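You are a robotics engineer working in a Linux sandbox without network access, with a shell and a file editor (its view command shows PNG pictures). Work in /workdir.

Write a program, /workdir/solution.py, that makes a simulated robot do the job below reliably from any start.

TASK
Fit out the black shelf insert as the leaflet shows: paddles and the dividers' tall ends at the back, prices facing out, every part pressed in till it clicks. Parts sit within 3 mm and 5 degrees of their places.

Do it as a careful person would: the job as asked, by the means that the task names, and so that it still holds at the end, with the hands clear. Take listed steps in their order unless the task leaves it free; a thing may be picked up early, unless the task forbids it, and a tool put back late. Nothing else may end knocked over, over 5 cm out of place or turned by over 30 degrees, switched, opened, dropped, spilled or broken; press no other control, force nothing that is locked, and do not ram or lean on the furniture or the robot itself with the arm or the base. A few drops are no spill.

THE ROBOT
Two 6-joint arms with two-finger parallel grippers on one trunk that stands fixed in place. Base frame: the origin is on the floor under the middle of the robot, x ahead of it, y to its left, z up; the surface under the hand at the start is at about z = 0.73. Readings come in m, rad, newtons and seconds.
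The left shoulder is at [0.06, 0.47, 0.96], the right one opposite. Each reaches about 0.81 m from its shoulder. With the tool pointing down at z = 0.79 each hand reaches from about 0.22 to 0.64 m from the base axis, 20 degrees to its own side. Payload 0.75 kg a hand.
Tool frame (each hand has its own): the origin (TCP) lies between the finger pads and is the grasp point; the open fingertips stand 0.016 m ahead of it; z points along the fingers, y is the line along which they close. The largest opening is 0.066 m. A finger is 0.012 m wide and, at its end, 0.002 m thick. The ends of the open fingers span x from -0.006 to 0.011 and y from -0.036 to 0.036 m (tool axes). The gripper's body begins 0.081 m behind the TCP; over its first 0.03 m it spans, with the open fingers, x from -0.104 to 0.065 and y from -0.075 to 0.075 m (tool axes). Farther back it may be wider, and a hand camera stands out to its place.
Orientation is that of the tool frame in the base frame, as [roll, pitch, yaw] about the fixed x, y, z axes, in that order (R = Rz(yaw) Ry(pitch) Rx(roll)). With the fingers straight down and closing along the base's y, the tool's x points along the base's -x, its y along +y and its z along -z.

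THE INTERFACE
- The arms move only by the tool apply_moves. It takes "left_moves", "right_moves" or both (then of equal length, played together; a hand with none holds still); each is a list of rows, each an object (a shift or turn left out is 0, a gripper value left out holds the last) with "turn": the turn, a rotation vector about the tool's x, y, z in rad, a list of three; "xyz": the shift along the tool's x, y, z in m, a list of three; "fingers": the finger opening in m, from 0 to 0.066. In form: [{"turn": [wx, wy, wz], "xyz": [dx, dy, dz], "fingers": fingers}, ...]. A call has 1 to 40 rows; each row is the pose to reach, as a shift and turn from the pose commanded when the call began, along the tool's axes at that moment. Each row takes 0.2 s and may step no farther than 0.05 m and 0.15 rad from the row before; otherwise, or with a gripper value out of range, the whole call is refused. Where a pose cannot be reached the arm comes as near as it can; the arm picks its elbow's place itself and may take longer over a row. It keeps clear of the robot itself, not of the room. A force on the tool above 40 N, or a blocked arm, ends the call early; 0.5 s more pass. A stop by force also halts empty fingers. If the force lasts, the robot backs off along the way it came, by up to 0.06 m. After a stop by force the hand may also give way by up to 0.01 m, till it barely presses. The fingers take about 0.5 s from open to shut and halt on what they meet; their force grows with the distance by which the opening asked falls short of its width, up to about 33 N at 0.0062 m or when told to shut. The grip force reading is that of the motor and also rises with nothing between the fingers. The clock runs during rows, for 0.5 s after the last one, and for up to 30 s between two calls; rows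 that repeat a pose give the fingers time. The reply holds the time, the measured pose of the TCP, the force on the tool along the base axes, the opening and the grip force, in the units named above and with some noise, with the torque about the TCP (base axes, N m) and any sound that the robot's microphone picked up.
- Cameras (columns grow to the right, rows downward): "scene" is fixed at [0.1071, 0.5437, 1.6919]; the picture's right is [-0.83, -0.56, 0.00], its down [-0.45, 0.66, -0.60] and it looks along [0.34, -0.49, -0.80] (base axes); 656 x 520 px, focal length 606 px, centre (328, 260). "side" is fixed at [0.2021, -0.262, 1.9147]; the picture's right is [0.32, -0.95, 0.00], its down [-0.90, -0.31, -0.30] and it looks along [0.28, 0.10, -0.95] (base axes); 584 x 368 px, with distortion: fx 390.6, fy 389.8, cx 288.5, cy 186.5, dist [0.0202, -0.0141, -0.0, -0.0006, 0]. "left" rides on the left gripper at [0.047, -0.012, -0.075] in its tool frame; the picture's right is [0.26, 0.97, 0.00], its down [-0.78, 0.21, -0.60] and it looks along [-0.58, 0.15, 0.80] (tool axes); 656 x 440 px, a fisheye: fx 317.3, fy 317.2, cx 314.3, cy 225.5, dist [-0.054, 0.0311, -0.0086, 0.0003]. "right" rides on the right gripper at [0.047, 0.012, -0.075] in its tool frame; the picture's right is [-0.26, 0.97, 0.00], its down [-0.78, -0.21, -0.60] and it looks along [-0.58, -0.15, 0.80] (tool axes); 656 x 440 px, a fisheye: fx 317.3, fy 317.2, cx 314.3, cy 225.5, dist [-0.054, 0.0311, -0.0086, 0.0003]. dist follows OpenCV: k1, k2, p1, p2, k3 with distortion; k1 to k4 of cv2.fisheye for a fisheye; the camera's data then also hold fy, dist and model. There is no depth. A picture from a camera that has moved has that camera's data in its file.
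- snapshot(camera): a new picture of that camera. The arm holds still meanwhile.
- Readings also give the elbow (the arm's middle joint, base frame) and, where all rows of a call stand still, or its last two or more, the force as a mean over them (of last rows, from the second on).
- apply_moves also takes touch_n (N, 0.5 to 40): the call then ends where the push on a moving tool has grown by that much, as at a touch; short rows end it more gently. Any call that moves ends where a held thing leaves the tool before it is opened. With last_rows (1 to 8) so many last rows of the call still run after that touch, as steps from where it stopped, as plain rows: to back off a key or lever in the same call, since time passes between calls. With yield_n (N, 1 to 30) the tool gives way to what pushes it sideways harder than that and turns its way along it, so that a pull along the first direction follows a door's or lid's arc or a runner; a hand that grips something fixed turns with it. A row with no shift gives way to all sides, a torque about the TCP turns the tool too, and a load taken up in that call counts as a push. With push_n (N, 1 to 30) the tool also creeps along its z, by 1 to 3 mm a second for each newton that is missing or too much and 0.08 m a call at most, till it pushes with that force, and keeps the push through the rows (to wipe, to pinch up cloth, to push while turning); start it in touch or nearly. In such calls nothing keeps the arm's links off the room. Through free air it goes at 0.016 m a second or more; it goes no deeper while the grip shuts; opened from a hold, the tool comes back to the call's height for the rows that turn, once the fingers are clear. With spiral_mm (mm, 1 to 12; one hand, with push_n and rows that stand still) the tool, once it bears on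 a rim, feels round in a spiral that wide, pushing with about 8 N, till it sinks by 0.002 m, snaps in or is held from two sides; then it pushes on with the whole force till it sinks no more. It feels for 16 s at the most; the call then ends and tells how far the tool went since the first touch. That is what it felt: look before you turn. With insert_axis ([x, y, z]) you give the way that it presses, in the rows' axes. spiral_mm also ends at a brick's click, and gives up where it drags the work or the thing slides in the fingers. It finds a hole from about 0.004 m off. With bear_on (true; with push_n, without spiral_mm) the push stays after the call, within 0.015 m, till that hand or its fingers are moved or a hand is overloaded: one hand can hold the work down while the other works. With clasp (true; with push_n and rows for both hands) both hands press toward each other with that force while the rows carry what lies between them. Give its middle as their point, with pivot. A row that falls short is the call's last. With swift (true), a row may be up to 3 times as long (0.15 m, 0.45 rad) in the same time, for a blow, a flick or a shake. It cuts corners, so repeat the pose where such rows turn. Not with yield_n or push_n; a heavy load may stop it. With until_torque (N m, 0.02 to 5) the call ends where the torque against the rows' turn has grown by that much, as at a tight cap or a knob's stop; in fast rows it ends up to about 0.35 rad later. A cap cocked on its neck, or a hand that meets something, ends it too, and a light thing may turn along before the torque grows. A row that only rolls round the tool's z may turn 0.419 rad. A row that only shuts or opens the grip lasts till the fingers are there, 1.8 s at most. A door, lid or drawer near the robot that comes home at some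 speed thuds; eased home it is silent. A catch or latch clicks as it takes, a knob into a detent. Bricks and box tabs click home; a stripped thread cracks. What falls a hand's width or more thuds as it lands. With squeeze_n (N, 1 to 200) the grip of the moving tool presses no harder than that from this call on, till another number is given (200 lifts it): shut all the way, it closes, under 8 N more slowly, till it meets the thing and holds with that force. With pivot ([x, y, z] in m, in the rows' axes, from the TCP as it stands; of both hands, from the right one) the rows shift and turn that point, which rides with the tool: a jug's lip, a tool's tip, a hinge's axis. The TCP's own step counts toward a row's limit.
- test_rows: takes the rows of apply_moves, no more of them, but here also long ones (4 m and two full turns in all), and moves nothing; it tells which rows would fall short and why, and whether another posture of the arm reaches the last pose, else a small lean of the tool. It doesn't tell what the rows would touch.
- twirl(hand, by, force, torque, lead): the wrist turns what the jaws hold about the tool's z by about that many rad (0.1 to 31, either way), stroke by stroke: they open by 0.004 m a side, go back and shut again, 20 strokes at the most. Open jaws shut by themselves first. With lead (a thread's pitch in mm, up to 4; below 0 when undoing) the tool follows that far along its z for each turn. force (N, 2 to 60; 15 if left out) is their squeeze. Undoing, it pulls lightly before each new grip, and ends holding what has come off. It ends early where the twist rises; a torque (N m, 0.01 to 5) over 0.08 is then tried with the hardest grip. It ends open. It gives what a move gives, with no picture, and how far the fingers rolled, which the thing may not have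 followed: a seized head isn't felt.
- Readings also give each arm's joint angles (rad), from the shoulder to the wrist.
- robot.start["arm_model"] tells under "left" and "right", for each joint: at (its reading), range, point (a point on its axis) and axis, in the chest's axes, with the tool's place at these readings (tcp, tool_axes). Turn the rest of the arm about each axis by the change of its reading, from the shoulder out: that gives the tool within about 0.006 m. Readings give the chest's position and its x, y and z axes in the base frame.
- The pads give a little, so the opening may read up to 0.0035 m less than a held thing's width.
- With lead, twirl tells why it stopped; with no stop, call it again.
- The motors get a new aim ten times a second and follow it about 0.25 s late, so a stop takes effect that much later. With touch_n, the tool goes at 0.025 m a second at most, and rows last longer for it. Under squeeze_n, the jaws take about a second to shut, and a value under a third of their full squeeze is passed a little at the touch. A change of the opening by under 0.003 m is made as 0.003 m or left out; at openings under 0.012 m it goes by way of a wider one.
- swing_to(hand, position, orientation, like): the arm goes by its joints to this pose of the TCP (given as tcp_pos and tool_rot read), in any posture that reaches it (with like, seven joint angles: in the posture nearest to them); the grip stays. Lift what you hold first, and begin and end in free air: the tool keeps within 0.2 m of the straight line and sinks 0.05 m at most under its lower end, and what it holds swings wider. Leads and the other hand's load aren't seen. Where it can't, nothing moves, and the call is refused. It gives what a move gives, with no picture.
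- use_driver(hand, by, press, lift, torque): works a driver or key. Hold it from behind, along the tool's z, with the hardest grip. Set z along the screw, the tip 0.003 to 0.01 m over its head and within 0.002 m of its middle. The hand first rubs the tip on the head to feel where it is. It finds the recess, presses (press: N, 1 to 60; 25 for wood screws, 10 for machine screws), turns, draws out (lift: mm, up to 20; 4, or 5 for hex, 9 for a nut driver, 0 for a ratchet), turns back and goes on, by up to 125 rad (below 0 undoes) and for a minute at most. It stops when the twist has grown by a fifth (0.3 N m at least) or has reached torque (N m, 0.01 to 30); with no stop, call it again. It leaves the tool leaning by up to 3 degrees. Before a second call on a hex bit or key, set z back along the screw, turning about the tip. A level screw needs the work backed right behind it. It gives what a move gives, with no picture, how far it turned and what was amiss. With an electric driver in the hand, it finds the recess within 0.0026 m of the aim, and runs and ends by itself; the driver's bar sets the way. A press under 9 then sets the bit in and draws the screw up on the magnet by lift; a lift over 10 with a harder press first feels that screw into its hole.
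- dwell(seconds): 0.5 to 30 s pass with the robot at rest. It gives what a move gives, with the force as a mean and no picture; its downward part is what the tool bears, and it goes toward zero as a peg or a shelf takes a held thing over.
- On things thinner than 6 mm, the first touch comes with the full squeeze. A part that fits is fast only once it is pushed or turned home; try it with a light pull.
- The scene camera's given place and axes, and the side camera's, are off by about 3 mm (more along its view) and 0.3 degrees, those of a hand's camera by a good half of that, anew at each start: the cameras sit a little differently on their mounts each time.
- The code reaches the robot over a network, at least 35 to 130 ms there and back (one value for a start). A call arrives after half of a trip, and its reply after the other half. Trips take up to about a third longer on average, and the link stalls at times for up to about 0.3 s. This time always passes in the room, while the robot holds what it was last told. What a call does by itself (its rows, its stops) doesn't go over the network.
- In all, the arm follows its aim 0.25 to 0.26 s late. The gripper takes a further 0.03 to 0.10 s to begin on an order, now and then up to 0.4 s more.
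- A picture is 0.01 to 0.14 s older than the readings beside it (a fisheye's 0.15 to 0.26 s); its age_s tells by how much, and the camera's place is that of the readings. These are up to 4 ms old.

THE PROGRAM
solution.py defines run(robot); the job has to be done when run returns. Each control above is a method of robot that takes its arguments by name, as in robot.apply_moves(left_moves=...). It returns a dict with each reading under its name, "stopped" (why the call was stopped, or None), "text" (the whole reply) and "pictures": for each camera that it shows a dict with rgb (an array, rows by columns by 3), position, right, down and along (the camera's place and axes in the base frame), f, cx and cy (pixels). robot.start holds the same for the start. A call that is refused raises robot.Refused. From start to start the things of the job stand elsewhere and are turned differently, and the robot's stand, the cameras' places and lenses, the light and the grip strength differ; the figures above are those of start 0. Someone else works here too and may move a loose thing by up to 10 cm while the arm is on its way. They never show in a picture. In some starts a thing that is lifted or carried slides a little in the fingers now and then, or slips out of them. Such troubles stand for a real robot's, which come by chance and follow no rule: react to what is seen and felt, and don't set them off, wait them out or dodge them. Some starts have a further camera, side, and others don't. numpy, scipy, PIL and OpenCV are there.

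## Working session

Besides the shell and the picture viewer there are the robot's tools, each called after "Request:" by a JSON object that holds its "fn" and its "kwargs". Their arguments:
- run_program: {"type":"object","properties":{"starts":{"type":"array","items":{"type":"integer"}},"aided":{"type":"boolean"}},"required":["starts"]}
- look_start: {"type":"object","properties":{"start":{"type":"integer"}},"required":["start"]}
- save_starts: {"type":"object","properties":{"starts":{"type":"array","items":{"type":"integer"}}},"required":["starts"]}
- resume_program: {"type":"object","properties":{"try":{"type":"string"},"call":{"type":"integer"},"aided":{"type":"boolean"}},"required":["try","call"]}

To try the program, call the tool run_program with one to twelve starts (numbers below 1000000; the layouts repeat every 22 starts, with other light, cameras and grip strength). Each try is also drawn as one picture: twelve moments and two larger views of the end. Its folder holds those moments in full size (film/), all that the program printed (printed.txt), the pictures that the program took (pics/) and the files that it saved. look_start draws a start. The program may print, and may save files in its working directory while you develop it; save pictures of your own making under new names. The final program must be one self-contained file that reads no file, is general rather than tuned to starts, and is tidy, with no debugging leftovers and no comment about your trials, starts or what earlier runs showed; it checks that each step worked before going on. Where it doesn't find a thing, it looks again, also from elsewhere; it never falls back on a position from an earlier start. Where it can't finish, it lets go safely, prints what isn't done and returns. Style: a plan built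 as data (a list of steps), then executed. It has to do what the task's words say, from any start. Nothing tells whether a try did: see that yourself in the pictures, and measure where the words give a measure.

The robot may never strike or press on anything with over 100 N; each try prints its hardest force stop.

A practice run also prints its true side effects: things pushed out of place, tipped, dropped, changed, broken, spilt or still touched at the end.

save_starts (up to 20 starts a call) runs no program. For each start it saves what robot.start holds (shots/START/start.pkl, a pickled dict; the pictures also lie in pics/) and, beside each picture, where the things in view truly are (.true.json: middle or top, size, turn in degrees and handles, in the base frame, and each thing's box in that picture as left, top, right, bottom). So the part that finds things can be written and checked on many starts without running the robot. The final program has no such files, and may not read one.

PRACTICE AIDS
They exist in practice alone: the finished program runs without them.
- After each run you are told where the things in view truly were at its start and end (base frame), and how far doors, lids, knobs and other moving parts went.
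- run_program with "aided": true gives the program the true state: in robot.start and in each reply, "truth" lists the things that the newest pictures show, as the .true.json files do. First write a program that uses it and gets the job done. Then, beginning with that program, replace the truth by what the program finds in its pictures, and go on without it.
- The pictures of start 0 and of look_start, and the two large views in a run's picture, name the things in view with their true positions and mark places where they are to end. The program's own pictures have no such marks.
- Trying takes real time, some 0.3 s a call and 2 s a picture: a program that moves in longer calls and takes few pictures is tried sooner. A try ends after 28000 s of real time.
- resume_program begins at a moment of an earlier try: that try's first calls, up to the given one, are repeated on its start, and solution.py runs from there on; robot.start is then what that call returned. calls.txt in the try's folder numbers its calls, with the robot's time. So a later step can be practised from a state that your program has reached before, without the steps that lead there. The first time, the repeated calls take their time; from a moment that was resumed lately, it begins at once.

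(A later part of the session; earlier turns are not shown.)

```bash
cd /workdir/dev/src; cat f_room.py g_plan.py
```

```text
# ---------------------------------------------------------------- finding room to move and to look

DOWN = np.diag([-1.0, 1.0, -1.0])
WORK_SPACE = np.array([[-1.0, -0.6], [0.92, 0.68]])
STAND = Shape([box((-300, 200), (-620, 620), (0, 840))]
              + [box((-30, 150), (y - 90, y + 90), (800, 1020)) for y in (-470, 470)], step=500)
TRAVEL_MARGIN = 0.012
APPROACH = 0.04
TABLE_EDGES = np.array([[-0.35, -0.59], [0.3, 0.6]])  # as seen from the insert


class Room:
    """All that is known to stand around, and the ways through it."""

    def __init__(self, arms):
        self.arms, self.things = arms, []
        self.insert = None
        self.random = np.random.default_rng(0)

    @property
    def table(self):
        return self.insert.frame[Z, 3] - INSERT_HEIGHT * MM

    def all_of(self, kind):
        return [thing for thing in self.things if thing.kind == kind]

    def holder(self, part):
        return next((arm for arm in self.arms if arm.held and arm.held.part is part), None)

    def other(self, arm):
        return self.arms[arm is self.arms[0]]

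    def around(self, arm, but=(), with_other=True):
        """What the arm has to keep clear of."""
        things = [thing for thing in self.things if thing not in but and not (arm.held and thing is arm.held.part)]
        return things + (self.other(arm).bodies() if with_other else [])

    def gaps(self, points, things, limit=0.05):
        """How far points are from the table, the walls and these things."""
        gaps = np.minimum(points[..., Z] - self.table,
                          np.minimum(points[..., :2] - WORK_SPACE[0], WORK_SPACE[1] - points[..., :2]).min(-1))
        flat = points.reshape(-1, 3)
        low, high = flat.min(0) - limit, flat.max(0) + limit
        for thing in things:
            corners = moved(thing.frame, thing.shape.corners)
            if (corners.min(0) < high).all() and (corners.max(0) > low).all():
                gaps = np.minimum(gaps, thing.distance(points, limit))
        return np.minimum(gaps, limit)

    def clearance(self, arm, qs, things, gap=None, load=None, limit=0.05):
        """For each posture, the room left around the arm and the points that it carries."""
        qs = np.atleast_2d(qs)
        skin, count = arm.skin(qs, gap), len(HAND_MARGINS)
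        hand = skin[:, :count]
        room = (self.gaps(hand, things + [Thing('stand', np.eye(4), STAND)], limit) - HAND_MARGINS).min(1)
        room = np.minimum(room, self.gaps(skin[:, count:], things, limit + 0.012).min(1) - 0.012)
        palm = moved(inverse(arm.base @ links(qs)[1]), hand[:, -len(PALM_SKIN):])
        room = np.where(LINKS[1].distance(palm, 0.01).min(1) < 0.004, -1, room)
        if load is not None:
            load = moved(arm.tool(qs), load)
            over_table = load[..., X].mean(1) - self.insert.frame[X, 3] - TABLE_EDGES[0, X] - 0.04
            room = np.minimum(room, np.minimum(self.gaps(load, things, limit).min(1), over_table))
        return room

    def home(self, arm):
        return arm.solve(pose(DOWN, [0.3, 0.44 * arm.side, 1.0]))

    def waypoints(self, arm, ends):
        """Postures by way of which the arm might get from one end to the other, the ends first."""
        raised = np.vstack([ends - [0, lift, -fold, 0, 0, 0] for lift, fold in ((0.12, 0), (0.3, 0), (0.35, 0.3))])
        unbent = np.minimum(raised, np.where(np.arange(6) == 4, 1.1, np.inf))  # so that the palm rolls past the forearm
        nodes = [[self.home(arm)], raised, unbent, arm.solve(arm.tool(ends) @ shift(-0.06 * UP))]
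        nudges = np.vstack([np.outer([0.03, 0.06, 0.1], UP), self.random.normal(0.04 * UP, 0.02, (12, 3))])
        nodes += [arm.solve(shift(nudge) @ arm.tool(ends)) for nudge in nudges]
        shares = self.random.random((40, 1))
        nodes.append(ends[0] * shares + ends[1] * (1 - shares) + [0, -0.25, 0.15, 0, 0, 0]
                     + self.random.normal(size=(40, 6)) * [0.25, 0.2, 0.3, 0.4, 0.3, 0.6])
        nodes = np.vstack(nodes)
        return np.vstack([ends, nodes[joint_room(nodes) > min(joint_room(ends).min(), 0) - 1e-6]])

    def route(self, arm, goal):
        """A path of postures to the goal that is short and keeps well clear, with a speed for each leg; or None."""
        room = functools.partial(self.clearance, arm, things=self.around(arm), load=arm.load())
        nodes = self.waypoints(arm, np.array([arm.q, goal]))
        need = np.minimum(room(nodes) - 0.002, TRAVEL_MARGIN)
        keep = (need == TRAVEL_MARGIN) | (np.arange(len(nodes)) < 2)
        nodes, need = nodes[keep], need[keep]
        steps = length((nodes[:, None] - nodes) * [0.6, 0.6, 0.4, 0.15, 0.2, 0.1])
        costs = steps + 0.03 + 3 * bool(arm.held) * np.maximum(arm.tool(nodes)[:, Z, 3] - self.table - 0.12, 0)
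        legs = {}
        for attempt in itertools.count():
            total, before = dijkstra(costs, indices=0, return_predecessors=True)
            if np.isinf(total[1]):
                return None
            order = [1]
            while order[0]:
                order.insert(0, before[order[0]])
            order, rise = list(zip(order, order[1:])), 0
            for a, b in order:
                if (a, b) not in legs and np.isfinite(rise):
                    qs = np.linspace(nodes[a], nodes[b], int(steps[a, b] / 0.008) + 3)
                    left = room(qs)
                    legs[a, b] = qs[1:], np.minimum(left[1:], left[:-1])
                    extra = 0.3 * np.exp(-left[1:-1] / 0.004).sum() if left.min() >= min(need[a], need[b]) else np.inf
                    costs[[a, b], [b, a]] += extra
                    rise += extra
            if rise < 0.05 + 0.005 * attempt:
                qs, left = (np.concatenate(part) for part in zip(*map(legs.get, order)))
                return qs, np.clip(4.5 * minimum_filter1d(left, 5), 0.04, 0.2)

    def way_out(self, arm, gaps):
        """The short straight path that frees the hand best, so that the fingers may then open to these widths.

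        None if the hand is free already or would get into a tighter place.
        """
        room = functools.partial(self.clearance, arm, things=self.around(arm), load=arm.load())
        if min(room(arm.q, gap=gap)[0] for gap in gaps) > 0.008:
            return None
        tool = arm.tool()
        along_pads = rot(Y, np.arange(0, 360, 15) * DEG)[..., Z] @ tool[:3, :3].T
        ways = np.vstack([UP, along_pads[along_pads[:, Z] > -0.1], unit(self.random.normal(UP, 0.7, (16, 3)))])
        paths = [arm.line(shift(APPROACH * way) @ tool) for way in ways]
        paths = [path for path in paths if joint_room(path).min() > min(joint_room(arm.q), 0) - 0.03]
        paths.append(np.linspace(arm.q, arm.q - [0, 0.08, 0, 0, 0, 0], 5)[1:])
        rooms = np.array([room(np.linspace(arm.q, path[-1], 13)) for path in paths])
        ends = np.min([room(np.array([path[-1] for path in paths]), gap=gap) for gap in gaps], 0)
        best = (np.exp(-rooms / 0.003).sum(1) + np.exp(-ends / 0.006)).argmin()
        return paths[best] if rooms[best].min() > min(rooms[best, 0], 0.003) - 0.002 else None

    def vantages(self, arm, points, distance, lens, earlier, hiding, wander):
        """Postures from which the hand's camera shows the points well and adds most to earlier views, best first."""
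        count = 6000
        targets = points[self.random.integers(len(points), size=count)]
        if length(points - points.mean(0)).max() < 0.1:
            targets = points.mean(0)
        looks = (rot(Z, self.random.uniform(-np.pi, np.pi, count)) @ rot(Y, np.arccos(self.random.uniform(-1, -0.55, count)))
                 @ rot(Z, self.random.uniform(-np.pi, np.pi, count)))
        eyes = targets - looks[..., Z] * distance * self.random.uniform(0.8, 1.3, (count, 1))
        cameras = pose(looks @ rot(X, -self.random.uniform(0, 0.45, count)), eyes)
        qs = arm.solve(cameras @ inverse(arm.camera))
        usable = np.nonzero((joint_room(qs) > 0.05) & (qs[:, 2] > 0.75))[0][:500]
        qs, cameras, eyes = qs[usable], cameras[usable], eyes[usable]
        local = moved(inverse(cameras), points)
        worth = (lens.sight_at(lens.lens(local)) > 1) * np.minimum(distance / length(local), 1.1) ** 1.5
        for view in earlier:
            rays = points - view.frame[:3, 3]
            novelty = 0.2 + 0.55 * np.minimum(length(unit(points - eyes[:, None]) - unit(rays)), 1)
            worth *= np.where(view.shows(points) & (length(rays) < 1.7 * distance), novelty, 1)
        bonus = np.exp(wander * np.abs(qs - arm.q).sum(1))
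        things, found = self.around(arm), []
        raised = [Thing('arm', shift(APPROACH * UP) @ body.frame, body.shape) for body in self.other(arm).bodies()]
        for i in np.argsort(-worth.sum(1) * bonus):
            if self.clearance(arm, qs[i], things + raised, OPEN)[0] > 0.02:
                seen = unhidden(eyes[i], points, [thing for thing in things if thing not in hiding])
                found.append(((worth[i] * seen).sum() * bonus[i], i))
                if len(found) == 14:
                    break
        return [qs[i] for merit, i in sorted(found, reverse=True) if merit > 0]
# ---------------------------------------------------------------- planning grips and regrips

# A pinch closes along an axis of the part. The pads start at one of its points and are drawn back along
# `out` until the fingers clear the part, and also the table if the part lies on the side given as `rest`.
Pinch = namedtuple('Pinch', 'axis width cost out rest points')
PINCHES = {
    'track': [Pinch(Y, 40, 0.3, (0, 0, 1), 0, [(x, 0, 5) for x in (-55, -40, -25, -10, 10)]),
              Pinch(Y, 38, 0.3, (0, 0, 1), None, [(44.1, 0, 45.5)]),
              Pinch(Z, 6, 0.0, (-1, 0, 0), None, [(-64, 0, 3)])]
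    + [pinch for side in (1, -1) for pinch in (
        Pinch(X, 5.2, 0.0, (0, side, 1), None, [(44.1, 12 * side, 50.5)]),
        Pinch(Z, 6, 0.0, (0, side, 0), None, [(x, 10 * side, 3) for x in (-55, -20, 15)]))],
    'divider': [Pinch(Y, 4, 0.0, (-0.5, 0, 1), None, [(-56, 0, 28), (-41, 0, 38), (-24, 0, 47)]),
                Pinch(Y, 4, 0.0, (0, 0, 1), None, [(0, 0, 47), (30, 0, 47)]),
                Pinch(Y, 4, 0.0, (1, 0, 1), None, [(62, 0, 47)])]
    + [Pinch(Z, 4, 0.2, (0, side, 0), None, [(x, 6 * side, 2) for x in (-50, -20, 10, 45)]) for side in (1, -1)],
    'stop': [Pinch(X, 3.5, 0.0, (0, 0, 1), None, [(0, y, 41) for y in (-17, 0, 17)]),
             Pinch(Y, 58, 0.4, (0, 0, 1), None, [(0, 0, 43)])]
    + [pinch for side in (1, -1) for pinch in (
        Pinch(Y, 58, 0.4, (-side, 0, 0), 1.5 - side / 2, [(0, 0, 18), (0, 0, 24)]),
        Pinch(Z, 9, 0.3, (side, 0, 0), None, [(5 * side, y, 4.5) for y in (-8, 8)]))],
    'tag': [Pinch(X, 7, 0.0, (0, 0, 1), None, [(0, y, 29) for y in (-17, 0, 17)]),
            Pinch(Y, 58, 0.4, (0, 0, 1), None, [(0, 0, 29)])]
    + [pinch for side in (1, -1) for pinch in (
        Pinch(Y, 58, 0.4, (-side, 0, 0), 1.5 - side / 2, [(0, 0, 22)]),
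        Pinch(Z, 38, 0.4, (-side, 0, 0), 1.5 - side / 2, [(0, y, 19) for y in (-17, 17)]))],
}
PAD_DOTS = np.array([(x, 0, z) for x in np.arange(-2.8, 10) for z in np.arange(2.5, 16)]) * MM
TIP_ROOM = 1.2 * MM
NARROW_SPREAD = 0.006
PUT_COST, PASS_COST = 2.0, 3.0

Grip = namedtuple('Grip', 'hand width cost')  # hand is the tool's pose in the part's frame
Move = namedtuple('Move', 'action arm frame grip')  # take, put, pass or fit, with the part at this frame


def opening(width, spread=0.016):
    return min(width + spread, OPEN)


@functools.lru_cache(None)
def grips(kind):
    shape, found = SHAPES[kind], []
    for pinch in PINCHES[kind]:
        out, width = unit(np.array(pinch.out, float)), pinch.width * MM
        skin = np.vstack([hand_skin(width + 2.2 * TIP_ROOM), hand_skin(opening(width))])
        for point, lean, side in itertools.product(pinch.points, np.arange(-60, 61, 7.5) * DEG, (1, -1)):
            y, z = side * np.eye(3)[pinch.axis], -rot(pinch.axis, lean) @ out
            hand = pose(np.c_[np.cross(y, z), y, z], np.array(point) * MM) @ shift(-PAD)
            for _ in range(12):
                points = moved(hand, skin)
                room = shape.distance(points, 0.003).min()
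                if pinch.rest is not None:
                    room = min(room, moved(RESTS[kind][int(pinch.rest)], points)[:, Z].min())
                if room > 0.97 * TIP_ROOM:
                    break
                hand = shift((TIP_ROOM - room) * out) @ hand
            area = min((shape.distance(moved(hand, PAD_DOTS + [0, face * width / 2, 0]), 0.001) < 1e-4).sum() for face in (1, -1))
            if room > 0.97 * TIP_ROOM and area >= 14:
                lever = length(moved(hand, PAD) - shape.middle)
                found.append(Grip(hand, width, pinch.cost + (8 + 200 * lever) / area))
    return found


def backed_off(tool, distance, in_air=False):
    """The tool drawn away from a grip along its pads: backward in the air, else upward."""
    across = tool[..., :3, Y]
    return shift(distance * (-tool[..., :3, Z] if in_air else unit(UP - across * across[..., Z:]))) @ tool


def strain(room):
    """A cost that grows as a joint comes near its end."""
    return np.where(room > 0, 1.5 * np.exp(-np.abs(room) / 0.07), np.inf)


def tightness(room):
    """A cost that grows as the room around the hand shrinks."""
    return np.where(room > 0, 0.7 * np.exp(-np.abs(room) / 0.003) + 0.3 * np.exp(-np.abs(room) / 0.015), np.inf)


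def shared_costs(costs):
    """From each hold's costs at the stations: for each pair of holds, about the least sum at one station."""
    weights = (np.exp(-20.0 * some.astype(float)) for some in np.array_split(costs, 8, 1))
    with np.errstate(divide='ignore'):
        return np.float32(np.log(sum(some @ some.T for some in weights))) / -20


class Planner:
    """Finds the cheapest chain of grips from where a part is to its seat, by way of the table or from hand to hand."""

    def __init__(self, room):
        self.room = room
        self.failures = []  # arms and tool poses at which a move went wrong

    def grudge(self, arm, tool):
        """A cost for coming near to where a move went wrong."""
        spans = [apart(tool, failed) for other, failed in self.failures if other is arm]
        return sum(0.6 * np.exp(-(distance / 0.04) ** 2 - (angle / 0.35) ** 2) for distance, angle in spans)

    @contextlib.contextmanager
    def trying(self, arm, tool):
        """Keeps this pose among the failures unless what is done there ends well."""
        self.failures.append((arm, tool))
        yield
        self.failures.pop()

    @functools.lru_cache(1)
    def stations(self, kind):
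        """Poses of a part on the table and poses in the air between the hands."""
        front = self.room.insert.frame[X, 3] + SHAPES['insert'].low[X]
        spots = [pose(rot(Z, yaw * DEG), [front + x, y, self.room.table]) @ rest for rest in RESTS[kind][:3]
                 for x in (-0.11, -0.06, 0, 0.07) for y in np.arange(-0.42, 0.43, 0.06) for yaw in range(0, 360, 15)]
        middles = self.room.random.uniform([front - 0.1, -0.05, 0.11], [front - 0.06, 0.05, 0.16], (2000, 3))
        meetings = pose(Rotation.random(len(middles), 0).as_matrix(), middles + self.room.table * UP)
        return np.array(spots), meetings @ shift(-SHAPES[kind].middle)

    def rough_costs(self, arm, grip, frames, in_air):
        """What the joints' ranges and the table alone make of this grip with the part at these frames."""
        tools, costs = frames @ grip.hand, np.full(len(frames), np.inf)
        lowest = (tools[:, Z, :3] @ hand_shape(round(opening(grip.width) / MM)).corners.T + tools[:, Z, 3:]).min(1)
        fit = lowest > self.room.table + (0.05 if in_air else 0.0007)
        fit &= tools[:, Z, Z] < 0.3 if in_air else np.abs(tools[:, Z, Y]) < 0.35
        ends = tools[fit], backed_off(tools[fit], APPROACH, in_air)
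        costs[fit] = strain(np.minimum(*(joint_room(arm.solve(end)) for end in ends)))
        return costs

    def cost(self, arm, grip, part, frame, in_air=False, extra=(), spread=0.016, reserve=0.0, slack=0.0):
        """The cost of coming to this grip, or of leaving it, with the part at this frame."""
        frame = shift(slack * UP) @ frame
        cost = self.rough_costs(arm, grip, frame[None], in_air)[0]
        if np.isinf(cost):
            return cost
        qs = arm.solve(np.array([backed_off(frame @ grip.hand, share * APPROACH, in_air) for share in (0, 0.3, 0.6, 1)]))
        cost += 60 * max(reserve - joint_room(qs[0]), 0) + self.grudge(arm, frame @ grip.hand)
        things = [thing for thing in self.room.things if thing is not part] + list(extra)
        room = self.room.clearance(arm, qs, things, opening(grip.width, spread), limit=0.03).min()
        own = Thing(part.kind, frame).distance(moved(arm.tool(qs), hand_skin(opening(grip.width))), 0.002).min()
        return cost + tightness(room + slack if own > 0.5 * TIP_ROOM or arm.held and arm.held.grip is grip else 0)

    @functools.lru_cache(1)
    def tables(self, kind):
        """For every arm and grip: the rough costs at the stations, and the cost of meeting every other grip."""
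        holds = list(itertools.product(self.room.arms, grips(kind)))
        meetings = np.float32([self.meeting_costs(grip, kind) for grip in grips(kind)])
        never = np.full_like(meetings, np.inf)
        return (*(np.array([np.float16(self.rough_costs(arm, grip, frames, in_air)) for arm, grip in holds])
                  for frames, in_air in zip(self.stations(kind), (False, True))),
                np.block([[never, meetings], [meetings, never]]))

    @functools.lru_cache(1)
    def open_hands(self, kind):
        return np.array([moved(grip.hand, hand_skin(opening(grip.width))[::7]) for grip in grips(kind)])

    def meeting_costs(self, grip, kind):
        hand = Thing('arm', grip.hand, hand_shape(round(opening(grip.width) / MM)))
        return 3 * tightness(hand.distance(self.open_hands(kind), 0.04).min(1) - 0.01)

    def grounded(self, part):
        """The part's frame, set right on the table if it was measured a little above or below it."""
        height = moved(part.frame, part.shape.corners)[:, Z].min() - self.room.table
        return shift(-height * (height < 0.005) * UP) @ part.frame

    def crowding(self, part, spots):
        """The cost of setting the part down at these spots, by how near other things are."""
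        points = moved(spots, part.shape.points[::len(part.shape.points) // 25]) * [1, 1, 0] + (self.room.table + 0.006) * UP
        things = [thing for thing in self.room.things if thing is not part]
        room = np.min([thing.distance(points, 0.08).min(1) for thing in things], 0)
        return np.where(room > 0.02, np.exp(-np.abs(room - 0.02) / 0.02), np.inf) + 0.5 * np.abs(spots[:, Y, 3] - part.middle[Y])

    def way_down(self, arm):
        """A frame for the held part on a free spot, as low as its grip allows; None if there is none."""
        part, grip, _ = arm.held
        spots, middle = self.stations(part.kind)[0], shift(part.shape.middle)
        frames = spots @ middle @ from_twist(self.room.random.normal(size=(len(spots), 6)) * np.repeat([0.4, 0], 3)) @ inverse(middle)
        hand = moved(grip.hand, hand_shape(round(opening(grip.width) / MM)).corners)
        lowest = np.minimum(moved(frames, part.shape.corners)[..., Z].min(1), moved(frames, hand)[..., Z].min(1) - 0.006)
        frames = shift(np.outer(self.room.table - lowest, UP)) @ frames
        costs = self.rough_costs(arm, grip, frames, False) + self.crowding(part, frames) + 50 * moved(frames, middle[:3, 3])[:, Z]
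        return next((frame for frame in frames[np.argsort(costs)[:60]] if np.isfinite(self.cost(arm, grip, part, frame))), None)

    def plan(self, part, seats):
        """The cost and the moves that bring the part to one of these frames; no moves if there is no way."""
        holds = list(itertools.product(self.room.arms, grips(part.kind)))
        holder = self.room.holder(part)
        if holder:
            holds.append((holder, holder.held.grip))
            first = np.r_[np.full(len(holds) - 1, np.inf), 0]
        else:
            frame = self.grounded(part)
            first = np.array([self.cost(arm, grip, part, frame) + grip.cost for arm, grip in holds])
        last = np.array([[self.cost(arm, grip, part, seat, spread=NARROW_SPREAD, reserve=0.05) for seat in seats] for arm, grip in holds])
        if np.isinf(first.min() + last.min()):
            return np.inf, []
        if (first + last.min(1)).min() < first.min() + last.min() + PUT_COST:
            chain, moves = [np.argmin(first + last.min(1))], []
            cost = (first + last.min(1)).min()
        else:
            cost, chain, moves = self.regrips(part, holds, first, last.min(1))
            if not chain:
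                return np.inf, []
        take = [] if holder else [Move('take', holds[chain[0]][0], part.frame, holds[chain[0]][1])]
        return cost, take + moves + [Move('fit', holds[chain[-1]][0], seats[last[chain[-1]].argmin()], holds[chain[-1]][1])]

    def regrips(self, part, holds, first, last):
        """Searches the chains of holds by their rough costs, and checks the best one's links until one stands."""
        spots, meetings = self.stations(part.kind)
        on_table, in_air, pairs = self.tables(part.kind)
        if len(holds) > len(pairs):
            arm, grip = holds[-1]
            on_table = np.vstack([on_table, np.float16(self.rough_costs(arm, grip, spots, False))])
            in_air = np.vstack([in_air, np.float16(self.rough_costs(arm, grip, meetings, True))])
            pairs = np.pad(pairs, (0, 1), constant_values=np.inf)
            pairs[-1, :-1] = np.where([other is arm for other, _ in holds[:-1]], np.inf, np.tile(self.meeting_costs(grip, part.kind), 2))
        on_table = on_table + np.float16(self.crowding(part, spots) / 2)
        links = np.stack([shared_costs(on_table) + PUT_COST, shared_costs(in_air) + PASS_COST + pairs], -1)
        links += np.float32([grip.cost for _, grip in holds])[:, None]
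        checked = {}
        for _ in range(150):
            cheapest, totals, befores = np.minimum(links[..., 0], links[..., 1]), [np.float32(first)], []
            for _ in range(3):
                sums = totals[-1][:, None] + cheapest
                befores.append(sums.argmin(0))
                totals.append(sums.min(0))
            totals = np.array(totals) + last
            if np.isinf(totals.min()):
                break
            depth, end = np.unravel_index(totals.argmin(), totals.shape)
            chain = [end]
            for before in befores[:depth][::-1]:
                chain.insert(0, before[chain[0]])
            keys = [(a, b, links[a, b].argmin()) for a, b in zip(chain, chain[1:])]
            extra = 0
            for a, b, airborne in set(keys) - set(checked):
                frames, costs = (meetings, in_air) if airborne else (spots, on_table)
                rise, checked[a, b, airborne] = self.check_link(part, holds[a], holds[b], frames, np.float32(costs[a]) + costs[b], airborne)
                links[a, b, airborne] += rise
                extra += rise
            if extra < 0.7:
                return totals.min() + extra, chain, [move for key in keys for move in checked[key]]
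        return np.inf, [], []

    def check_link(self, part, giver, taker, frames, rough, in_air):
        """How much dearer than thought the best station is for this change of grip, and its moves."""
        best, frame = np.inf, None
        for i in np.argsort(rough)[:10]:
            if rough[i] < best - 0.2:
                cost = rough[i]
                for (arm, grip), (other, other_grip) in ((giver, taker), (taker, giver)):
                    if np.isfinite(cost):
                        bodies = other.bodies(other.solve(frames[i] @ other_grip.hand))[:2] if in_air else []
                        cost += self.cost(arm, grip, part, frames[i], in_air, bodies) - self.rough_costs(arm, grip, frames[i:i + 1], in_air)[0]
                if cost < best:
                    best, frame = cost, frames[i]
        moves = [Move('hold_out' if in_air else 'put', giver[0], frame, giver[1]),
                 Move('take_over' if in_air else 'take', taker[0], frame, taker[1])]
        return max(best - rough.min() - 1.0, 0), moves
```

```bash
cd /workdir/dev/src; cat h_eyes.py i_hands.py
```

```text
# ---------------------------------------------------------------- looking around

TABLE_GUESS = 0.73
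STOCK = {'rack': 1, 'tag': 3, 'track': 3, 'divider': 4, 'stop': 3}


class Eyes:
    """Moves the hands about and takes pictures; calibrates the arms and finds the things."""

    def __init__(self, robot):
        self.robot = robot
        self.arms = [Arm(robot, name) for name in ('left', 'right')]
        self.room = Room(self.arms)
        self.fixed_cameras = [name for name in ('scene', 'side') if name in robot.start['pictures']]
        self.lenses = {}  # a view from each hand, for what its camera can show
        self.first_views = []  # the pictures taken before anything is touched

    def snap(self, arm, doubt=CAMERA_DOUBT):
        picture = self.robot.snapshot(camera=arm.name)['pictures'][arm.name]
        if arm.camera is None:
            arm.camera = arm.given_camera = inverse(arm.read_tool) @ picture_frame(picture)
        arm.reading = posture(inverse(arm.shoulder) @ picture_frame(picture) @ inverse(arm.given_camera))
        return View(picture, arm.tool() @ arm.camera, doubt, self.arms, arm)

    def snap_fixed(self):
        pictures = [self.robot.snapshot(camera=name)['pictures'][name] for name in self.fixed_cameras]
        return [View(picture, picture_frame(picture), FIXED_CAMERA_DOUBT, self.arms) for picture in pictures]

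    def step_clear(self, arm, fingers=None):
        """Draws the hand out of a tight place, far enough for the fingers to go to this opening; tells whether it moved."""
        path = self.room.way_out(arm, [arm.gap] if fingers is None else np.linspace(arm.gap, fingers, 4))
        if path is not None:
            arm.go(path, 0.04, free=False)
        return path is not None

    def travel(self, arm, goal, fingers=None):
        """Brings the arm to this posture with the fingers at this opening; tells whether there was a way."""
        if arm.astray:
            arm.swing(arm.q)
        if self.step_clear(arm, fingers):
            self.step_clear(arm, fingers)
        if fingers is not None and abs(fingers - arm.gap) > 0.0015:
            arm.grip(fingers)
        way = self.room.route(arm, goal)
        if way is not None:
            arm.go(*way)
        return way is not None

    def park(self, arm):
        if length(arm.q - self.room.home(arm)) > 0.1 and not self.travel(arm, self.room.home(arm)):
            raise Setback(f'the {arm.name} arm has no way back')

    def visit(self, arm, points, distance, earlier=(), wander=-0.06):
        """Brings the arm's camera to where it shows these points; tells whether there was such a place."""
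        hiding = [thing for thing in self.room.things if thing.kind == 'unseen' or thing.distance(points).min() < MM]
        return any(self.travel(arm, q, OPEN) for factor in (1, 1.3, 1.8)
                   for q in self.room.vantages(arm, points, factor * distance, self.lenses[arm], earlier, hiding, wander)[:3])

    def find_insert(self):
        """Finds the insert roughly, as a dark rectangle on a light ground."""
        for arm in self.arms:
            arm.swing(self.room.home(arm))
        for arm in self.arms:
            arm.grip(OPEN)
            self.lenses[arm] = self.snap(arm, UNCALIBRATED_DOUBT)
        size = SHAPES['insert'].high - SHAPES['insert'].low
        cell, height = 0.004, TABLE_GUESS + INSERT_HEIGHT * MM
        ground = np.stack(np.meshgrid(np.arange(0.25, 0.9, cell), np.arange(-0.55, 0.55, cell), height, indexing='ij'), -1)[:, :, 0]
        patch = np.stack(np.meshgrid(*[np.arange(-50, 51) * cell] * 2, 0, indexing='ij'), -1)[:, :, 0]
        for look in (self.snap_fixed, self.sweep_hands):
            total, weight = 0, 0
            for view in look():
                shown = view.shows(ground.reshape(-1, 3)).reshape(ground.shape[:2])
                light = sample(view.image, view.project(ground)).max(2)
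                if shown.sum() > 100:
                    dark = np.clip(6 * (0.75 - light / np.percentile(light[shown], 80)), -1, 1)
                    total, weight = total + dark * shown, weight + shown
            dark, best = np.float32(total / np.maximum(weight, 1)), (1.0, None)
            for yaw in np.arange(-44, 45, 2) * DEG:
                beyond = (np.abs(patch @ rot(Z, yaw)) - size / 2)[..., :2].max(2)
                inner, rim = beyond < 0, (beyond > 0) & (beyond < 0.035)
                scores = cv2.filter2D(dark, -1, inner / inner.sum() - rim / rim.sum(), borderType=cv2.BORDER_CONSTANT)
                middle = ground[np.unravel_index(scores.argmax(), scores.shape)]
                if scores.max() > best[0]:
                    best = scores.max(), pose(rot(Z, yaw), middle) @ shift(-SHAPES['insert'].middle * [1, 1, 0])
            if best[1] is not None:
                self.room.insert = Thing('insert', best[1])
                self.room.things = [self.room.insert]
                print(best)
                return
        raise Setback('the insert is not to be seen')

    def sweep_hands(self):
        """Pictures of the table from high up, for as long as nothing on it is known."""
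        views = []
        for arm in self.arms:
            for y, yaw in ((0.3, 0.0), (0.15, 0.6), (0.15, -0.6)):
                arm.slide(pose(rot(Z, yaw) @ DOWN, [0.36, y * arm.side, 1.05]), 0.15)
                views.append(self.snap(arm, UNCALIBRATED_DOUBT))
            arm.go([self.room.home(arm)], 0.15)
        return views

    def unseen_things(self, centre=None, radius=1.0):
        """Stand-ins for loose parts that may lie around there, and for the leaflet until it has been found."""
        room = self.room
        layer = Shape([box((-radius / MM, radius / MM), (-radius / MM, radius / MM), (0, 62))], step=500)
        unseen = [Thing('unseen', shift(np.r_[(room.insert.middle if centre is None else centre)[:2], room.table]), layer)]
        if not room.all_of('leaflet'):
            behind = Shape([prism(Y, (-380, 380), [(70, 0), (400, 0), (400, 290), (215, 290)])], step=500)
            unseen.append(Thing('unseen', room.insert.frame, behind))
        return unseen

    @contextlib.contextmanager
    def wary(self, centre=None, radius=1.0):
        """For a while, the arms keep clear of the things that may lie unseen."""
        things = self.room.things
        self.room.things = things + self.unseen_things(centre, radius)
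        try:
            yield
        finally:
            self.room.things = things

    def calibrate(self):
        """Finds each arm's joint offsets, and its camera's and shoulder's true place, from views of the insert."""
        self.find_insert()
        room, insert = self.room, self.room.insert
        room.things = [insert] + self.unseen_things()
        points = moved(insert.frame, insert.shape.points[::25])
        shots = []
        for arm in self.arms:
            for _ in range(14):
                own = [view for owner, _, view, _ in shots if owner is arm]
                if len(own) == 8:
                    break
                if self.visit(arm, points, 0.19, own[-2:], wander=0.12):
                    view = self.snap(arm, UNCALIBRATED_DOUBT)
                    if match_insert(view, insert, 44 if len(own) < 3 else 20):
                        shots.append((arm, arm.reading, view, inverse(insert.frame) @ view.frame))
                        self.fit_arms(shots)
            self.park(arm)
        misses = self.fit_arms(shots) if shots else []
        shots = [shot for shot, miss in zip(shots, misses) if miss < 2.5]
        print(np.round(misses,1), [(a.offset*1e3).round() for a in self.arms], insert.frame[:3,3], to_twist(insert.frame)[2])
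        if any(sum(shot[0] is arm for shot in shots) < 5 for arm in self.arms):
            raise Setback('the views of the insert do not agree')
        self.fit_arms(shots)
        room.things = [insert, Thing('brackets', insert.frame)]
        for _, _, view, camera in shots:
            view.frame = insert.frame @ camera
        self.first_views = [view for _, _, view, _ in shots]

    def survey(self, arm, points, distance, most):
        """Pictures from this arm until nearly all the points are shown three times."""
        views = []
        for _ in range(most):
            shown = sum((view.shows(points) & (length(points - view.frame[:3, 3]) < 1.7 * distance) for view in views),
                        np.zeros(len(points)))
            if (shown >= 3).mean() > 0.95 or not self.visit(arm, points, distance, views):
                break
            views.append(self.snap(arm))
        self.park(arm)
        return views

    def look_over(self, centre, radius):
        """Pictures of the table around this point, from both hands and the fixed cameras."""
        room, insert = self.room, self.room.insert
        step = min(0.03, radius / 6)
        ground = np.stack(np.meshgrid(np.arange(-0.3, 0.23, step), np.arange(-0.55, 0.56, step), 0), -1).reshape(-1, 3)
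        wanted = (ground[:, X] < -0.11) | (np.abs(ground[:, Y]) > 0.12) if radius > 0.5 else ground[:, X] < 1
        ground = moved(insert.frame, ground[wanted])
        ground = ground[length((ground - centre)[:, :2]) < radius]
        views = []
        for arm in self.arms:
            self.park(arm)
        with self.wary(centre, radius):
            for arm in self.arms:
                own = ground[arm.side * (ground[:, Y] - insert.frame[Y, 3]) > -0.04]
                if len(own) > 0.2 * len(ground):
                    views += self.survey(arm, own, 0.24, 13 if radius > 0.5 else 6)
        views += self.snap_fixed()
        for view in views[-len(self.fixed_cameras):]:
            pin(view, insert, room.things)
        return views

    def note_leaflet(self, views):
        if not self.room.all_of('leaflet'):
            self.room.things += filter(None, [find_leaflet(views, self.room.insert, self.room.table)])

    def missing(self):
        """How many loose things have not been found."""
        return sum(count - len(self.room.all_of(kind)) for kind, count in STOCK.items())

    def take_stock(self, centre=None, radius=1.0, earlier=()):
        """Finds the loose things anew, around this point or on the whole table."""
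        room = self.room
        centre = room.insert.middle if centre is None else centre

        def in_doubt(thing):
            return thing.kind in STOCK and not (thing.seated or room.holder(thing)) and length((thing.middle - centre)[:2]) < radius

        views = self.look_over(centre, radius)
        self.note_leaflet(views + list(earlier))
        doubted = list(filter(in_doubt, room.things))
        room.things = [thing for thing in room.things if thing not in doubted or still_there(thing, views, room.things)]
        low, high = (np.clip(centre[:2] + way * (radius + 0.03), *(room.insert.frame[:2, 3] + TABLE_EDGES)) for way in (-1, 1))
        sweep = Sweep(views, low, high, room.table)
        self.find_missing(sweep, views, earlier)
        if self.missing() and doubted:  # a thing that was mistaken for another may hide that one
            things, missing = room.things, self.missing()
            room.things = [thing for thing in things if not in_doubt(thing)]
            self.find_missing(sweep, views, earlier)
            room.things = room.things if self.missing() < missing else things
        for tag in filter(in_doubt, room.all_of('tag')):
            face_label(tag, views, room.things)
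        trace('stock', room.things, views)
        return views

    def find_missing(self, sweep, views, earlier):
        room = self.room

        def known():
            return [thing for thing in room.things if thing.kind != 'brackets']

        for kind, count in STOCK.items():
            for rack in room.all_of('rack') * (kind == 'tag'):
                room.things += [tag for tag in racked_tags(rack, views, known())
                                if tag.colour not in [other.colour for other in room.things]]
            if len(room.all_of(kind)) < count:
                room.things += detect(kind, count - len(room.all_of(kind)), sweep, views + list(earlier), known())

    def fit_arms(self, shots):
        """Makes the arms' models agree with the cameras' poses seen from the insert; returns each shot's miss."""
        insert, start = self.room.insert, self.room.insert.frame
        doubts = np.r_[np.tile([0.02] * 3 + [0.06] * 3 + [0.003] * 3 + [0.003] * 3 + [0.004] * 3 + [0.002] * 3, 2), [0.05] * 4]
        whiten = [np.linalg.cholesky(np.linalg.inv(np.linalg.inv(view.certainty) + np.diag((0.6 * CAMERA_DOUBT) ** 2))).T
                  for _, _, view, _ in shots]

        def apply(values):
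            values = values * doubts
            for arm, own in zip(self.arms, values[:36].reshape(2, 18)):
                arm.offset = own[:6]
                arm.camera = arm.given_camera @ from_twist(own[6:12])
                arm.base = arm.shoulder @ from_twist(own[12:])
            insert.frame = shift(values[36:39]) @ start @ pose(rot(Z, values[39]))
            cameras = np.array([arm.tool(reading + arm.offset) @ arm.camera for arm, reading, _, _ in shots])
            twists = to_twist(inverse(insert.frame @ np.array([shot[3] for shot in shots])) @ cameras)
            return (np.array(whiten) @ twists[..., None])[..., 0]

        fit = least_squares(lambda values: np.r_[apply(values).ravel(), values], np.zeros(40), loss='soft_l1', f_scale=2)
        return np.sqrt((apply(fit.x) ** 2).mean(1))


def match_insert(view, insert, reach):
    """Finds the view's pose from the insert, which may show this many pixels from where it is expected."""
    edges = view.edges(insert, most=300)
    if len(edges.points) < 100:
        return False
    image = cv2.GaussianBlur(view.image.mean(2), (0, 0), 1.5)
    slopes = np.dstack([cv2.Sobel(image, cv2.CV_32F, *order) / 8 * (view.sight == FREE_SIGHT) for order in ((1, 0), (0, 1))])
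    steps = np.arange(-reach, reach + 1, 2)
    shifts = np.stack(np.meshgrid(steps, steps), -1).reshape(-1, 1, 2)
    middle, best = edges.pixels.mean(0), (-np.inf, None)
    for turn, scale in itertools.product(np.linspace(-0.08, 0.08, 5) * reach / 44, (0.96, 1, 1.04)):
        pixels = (edges.pixels - middle) @ rot(Z, turn)[:2, :2] * scale + middle + shifts
        rises = (sample(slopes, pixels, cv2.INTER_NEAREST) * edges.normals).sum(2) * np.sign(edges.contrast)
        scores = np.tanh(rises / 4).sum(1)
        if scores.max() > best[0]:
            best = scores.max(), pixels[scores.argmax()]
    local = moved(inverse(view.frame) @ insert.frame, edges.points)
    twist = least_squares(lambda t: np.r_[(view.lens(moved(from_twist(t), local)) - best[1]).ravel(), 100 * t[:3], 1000 * t[3:]],
                          np.zeros(6)).x
    view.frame = view.frame @ inverse(from_twist(twist))
    (view.frame, told), = align(Thing('insert', insert.frame), [view], [], insert.frame, [1e-6] * 6, reaches=(6, 6, 4, 3, 3, 2, 2))
    view.certainty = view.certainty + told
    share = agreement(insert, [view], [])[0]
    print('insert',round(share,2),end='; ')
    return share > 0.5
# ---------------------------------------------------------------- taking, setting down and handing over

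RESTING_DOUBT = [0.02, 0.02, 0.1, 0.006, 0.006, 0.0013]
HELD_DOUBT = [0.02, 0.06, 0.02, 0.003, 0.0012, 0.003]


def outline(thing):
    return moved(thing.frame, thing.shape.points[::len(thing.shape.points) // 50])


def fit_in_views(part, views, others, frame, doubt, changes):
    """Fits the part from where it is thought to be and from the best of these changes; returns each view's agreement.

    The pose is given as the last view has it.
    """
    start, cameras, results = part.frame, [view.frame for view in views], []
    for guess in [start] + search(part, views, others, changes, 0.001, 3):
        part.frame = guess
        fitted = align(part, views, others, frame, doubt, start)
        for view, (camera, _) in zip(views, fitted):
            view.frame = camera
        shares, counts = np.array([agreement(part, [view], others) for view in views]).T
        surprise = length(to_twist(inverse(frame) @ part.frame @ inverse(start) @ frame) / doubt)
        merit = np.average(shares, weights=counts + 1) - min(surprise, 3) * 3 / (counts.sum() + 30)
        results.append((merit, cameras[-1] @ inverse(views[-1].frame) @ part.frame, np.where(counts > 30, shares, np.nan)))
        for view, camera in zip(views, cameras):
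            view.frame = camera
    trace('guesses', start, results)
    _, part.frame, shares = max(results, key=lambda result: result[0])
    return shares


def too_poor(shares, least):
    """Whether some views show the part, and none of them agrees this well."""
    return (shares < least).any() and not (shares >= least).any()


class Hands(Eyes):
    """The moves that a planner's chain is made of. Each checks its outcome and raises a Setback if it failed."""

    def __init__(self, robot):
        super().__init__(robot)
        self.planner = Planner(self.room)

    def reach(self, arm, tool, fingers=None):
        goal = arm.solve(tool)
        if joint_room(goal) < -0.03 or not self.travel(arm, goal, fingers):
            raise Setback(f'the {arm.name} arm finds no way there')

    def refit(self, part, views, expected):
        """Corrects a lying part's pose by these views."""
        part.frame = expected
        frame = level_at(part)
        shares = fit_in_views(part, views, self.room.things, frame, RESTING_DOUBT,
                              changes_about(frame, yaw=(9 * DEG, DEG), x=(0.012, 0.0012), y=(0.012, 0.0012)))
        trace('refit', part, views, expected, self.room.things, shares)
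        if (shares < 0.33).any() or too_poor(shares, LEAST_AGREEMENT[part.kind]):
            part.frame = expected
            raise Lost(part)

    def measure_held(self, arm, views):
        """Finds where the held part sits in the fingers."""
        held, tool = arm.held, arm.tool()
        before, frame = tool @ held.place, tool @ shift(PAD)
        held.part.frame = before
        shares = fit_in_views(held.part, views, self.room.things, frame, HELD_DOUBT,
                              changes_about(frame, pitch=(24 * DEG, 1.5 * DEG), x=(0.015, 0.0015), z=(0.015, 0.0015)))
        trace('held', held.part, views, before, self.room.things, shares)
        if len(views) > 1 and too_poor(shares, 0.39):
            held.part.frame = before
            raise Setback(f'the {held.part.kind} does not show in the fingers as expected')
        place = inverse(tool) @ held.part.frame
        arm.held = held._replace(place=place)
        distance, angle = apart(held.grip.hand @ shift(PAD), inverse(place) @ shift(PAD))
        if distance > 0.005 or angle > 6 * DEG:
            arm.held = Held(held.part, held.grip._replace(hand=inverse(place)), place)
            raise Setback(f'the {held.part.kind} sits otherwise in the fingers than planned')

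    def take(self, part, move):
        arm, grip = move.arm, move.grip
        self.park(self.room.other(arm))
        expected, views = settled(part, self.room.table), []
        last_view = self.lenses[arm].placed(backed_off(part.frame @ grip.hand, APPROACH) @ arm.camera)
        if self.visit(arm, outline(part), 0.16, [last_view]):
            views.append(self.snap(arm, 1.5 * CAMERA_DOUBT))
            self.refit(part, views, expected)
        self.reach(arm, backed_off(part.frame @ grip.hand, APPROACH), opening(grip.width))
        self.refit(part, views + [self.snap(arm)], expected)
        if np.isinf(self.planner.cost(arm, grip, part, self.planner.grounded(part), slack=0.0015)):
            raise Setback(f'the {part.kind} lies otherwise than planned')
        self.close_on(arm, part, grip)
        arm.slide(backed_off(arm.tool(), APPROACH), 0.04)
        self.measure_held(arm, [self.snap(arm)])

    def close_on(self, arm, part, grip, in_air=False):
        tool = part.frame @ grip.hand
        arm.slide(backed_off(tool, 0.018, in_air))
        arm.slide(tool, 0.03, free=False)
        miss = to_twist(inverse(tool) @ arm.tool())[3:]
        trace('close', arm, tool)
        if length(miss) > 0.005:
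            raise Lost(part)
        arm.grip(0)
        trace('shut', arm, tool)
        if not arm.grasps(grip.width):
            raise Lost(part)
        arm.held = Held(part, grip, shift(miss * [-1, 0, -1]) @ inverse(grip.hand))

    def let_go(self, arm, spread=0.016, in_air=False):
        held, arm.held = arm.held, None
        arm.grip(opening(held.grip.width, spread))
        if in_air or not self.step_clear(arm):
            arm.slide(backed_off(arm.tool(), APPROACH, in_air), 0.04)

    def put(self, part, move):
        self.bring_over(move.arm, move.frame)
        self.measure_held(move.arm, [self.snap(move.arm)])
        self.set_down(move.arm, move.frame)

    def put_away(self, arm):
        """Sets the held part down wherever it can."""
        frame = self.planner.way_down(arm)
        if frame is None:
            raise Setback(f'there is no place to set the {arm.held.part.kind} down')
        with self.planner.trying(arm, frame @ arm.held.grip.hand):
            self.bring_over(arm, frame)
            self.set_down(arm, frame)

    def bring_over(self, arm, frame):
        self.park(self.room.other(arm))
        self.reach(arm, shift(0.03 * UP) @ frame @ inverse(arm.held.place))

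    def set_down(self, arm, frame):
        part, tool = arm.held.part, frame @ inverse(arm.held.place)
        arm.slide(shift(0.008 * UP) @ tool)
        arm.slide(shift(-0.004 * UP) @ tool, 0.02, free=False)
        arm.relax()
        trace('put', arm, tool)
        part.frame = shift((part.frame - frame)[:3, 3]) @ frame
        self.let_go(arm)

    def hold_out(self, part, move):
        self.park(self.room.other(move.arm))
        self.reach(move.arm, move.frame @ inverse(move.arm.held.place))

    def take_over(self, part, move):
        arm, grip, giver = move.arm, move.grip, self.room.other(move.arm)
        views = [self.snap(giver, 1.5 * CAMERA_DOUBT)]
        if self.visit(arm, outline(part), 0.16):
            views.append(self.snap(arm, 1.5 * CAMERA_DOUBT))
            self.measure_held(giver, views)
        self.reach(arm, backed_off(part.frame @ grip.hand, APPROACH, True), opening(grip.width))
        self.measure_held(giver, views + [self.snap(arm)])
        self.close_on(arm, part, grip, in_air=True)
        self.let_go(giver, in_air=True)
        views = [self.snap(giver, 1.5 * CAMERA_DOUBT), self.snap(arm)]
        self.park(giver)
        self.measure_held(arm, views)
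```

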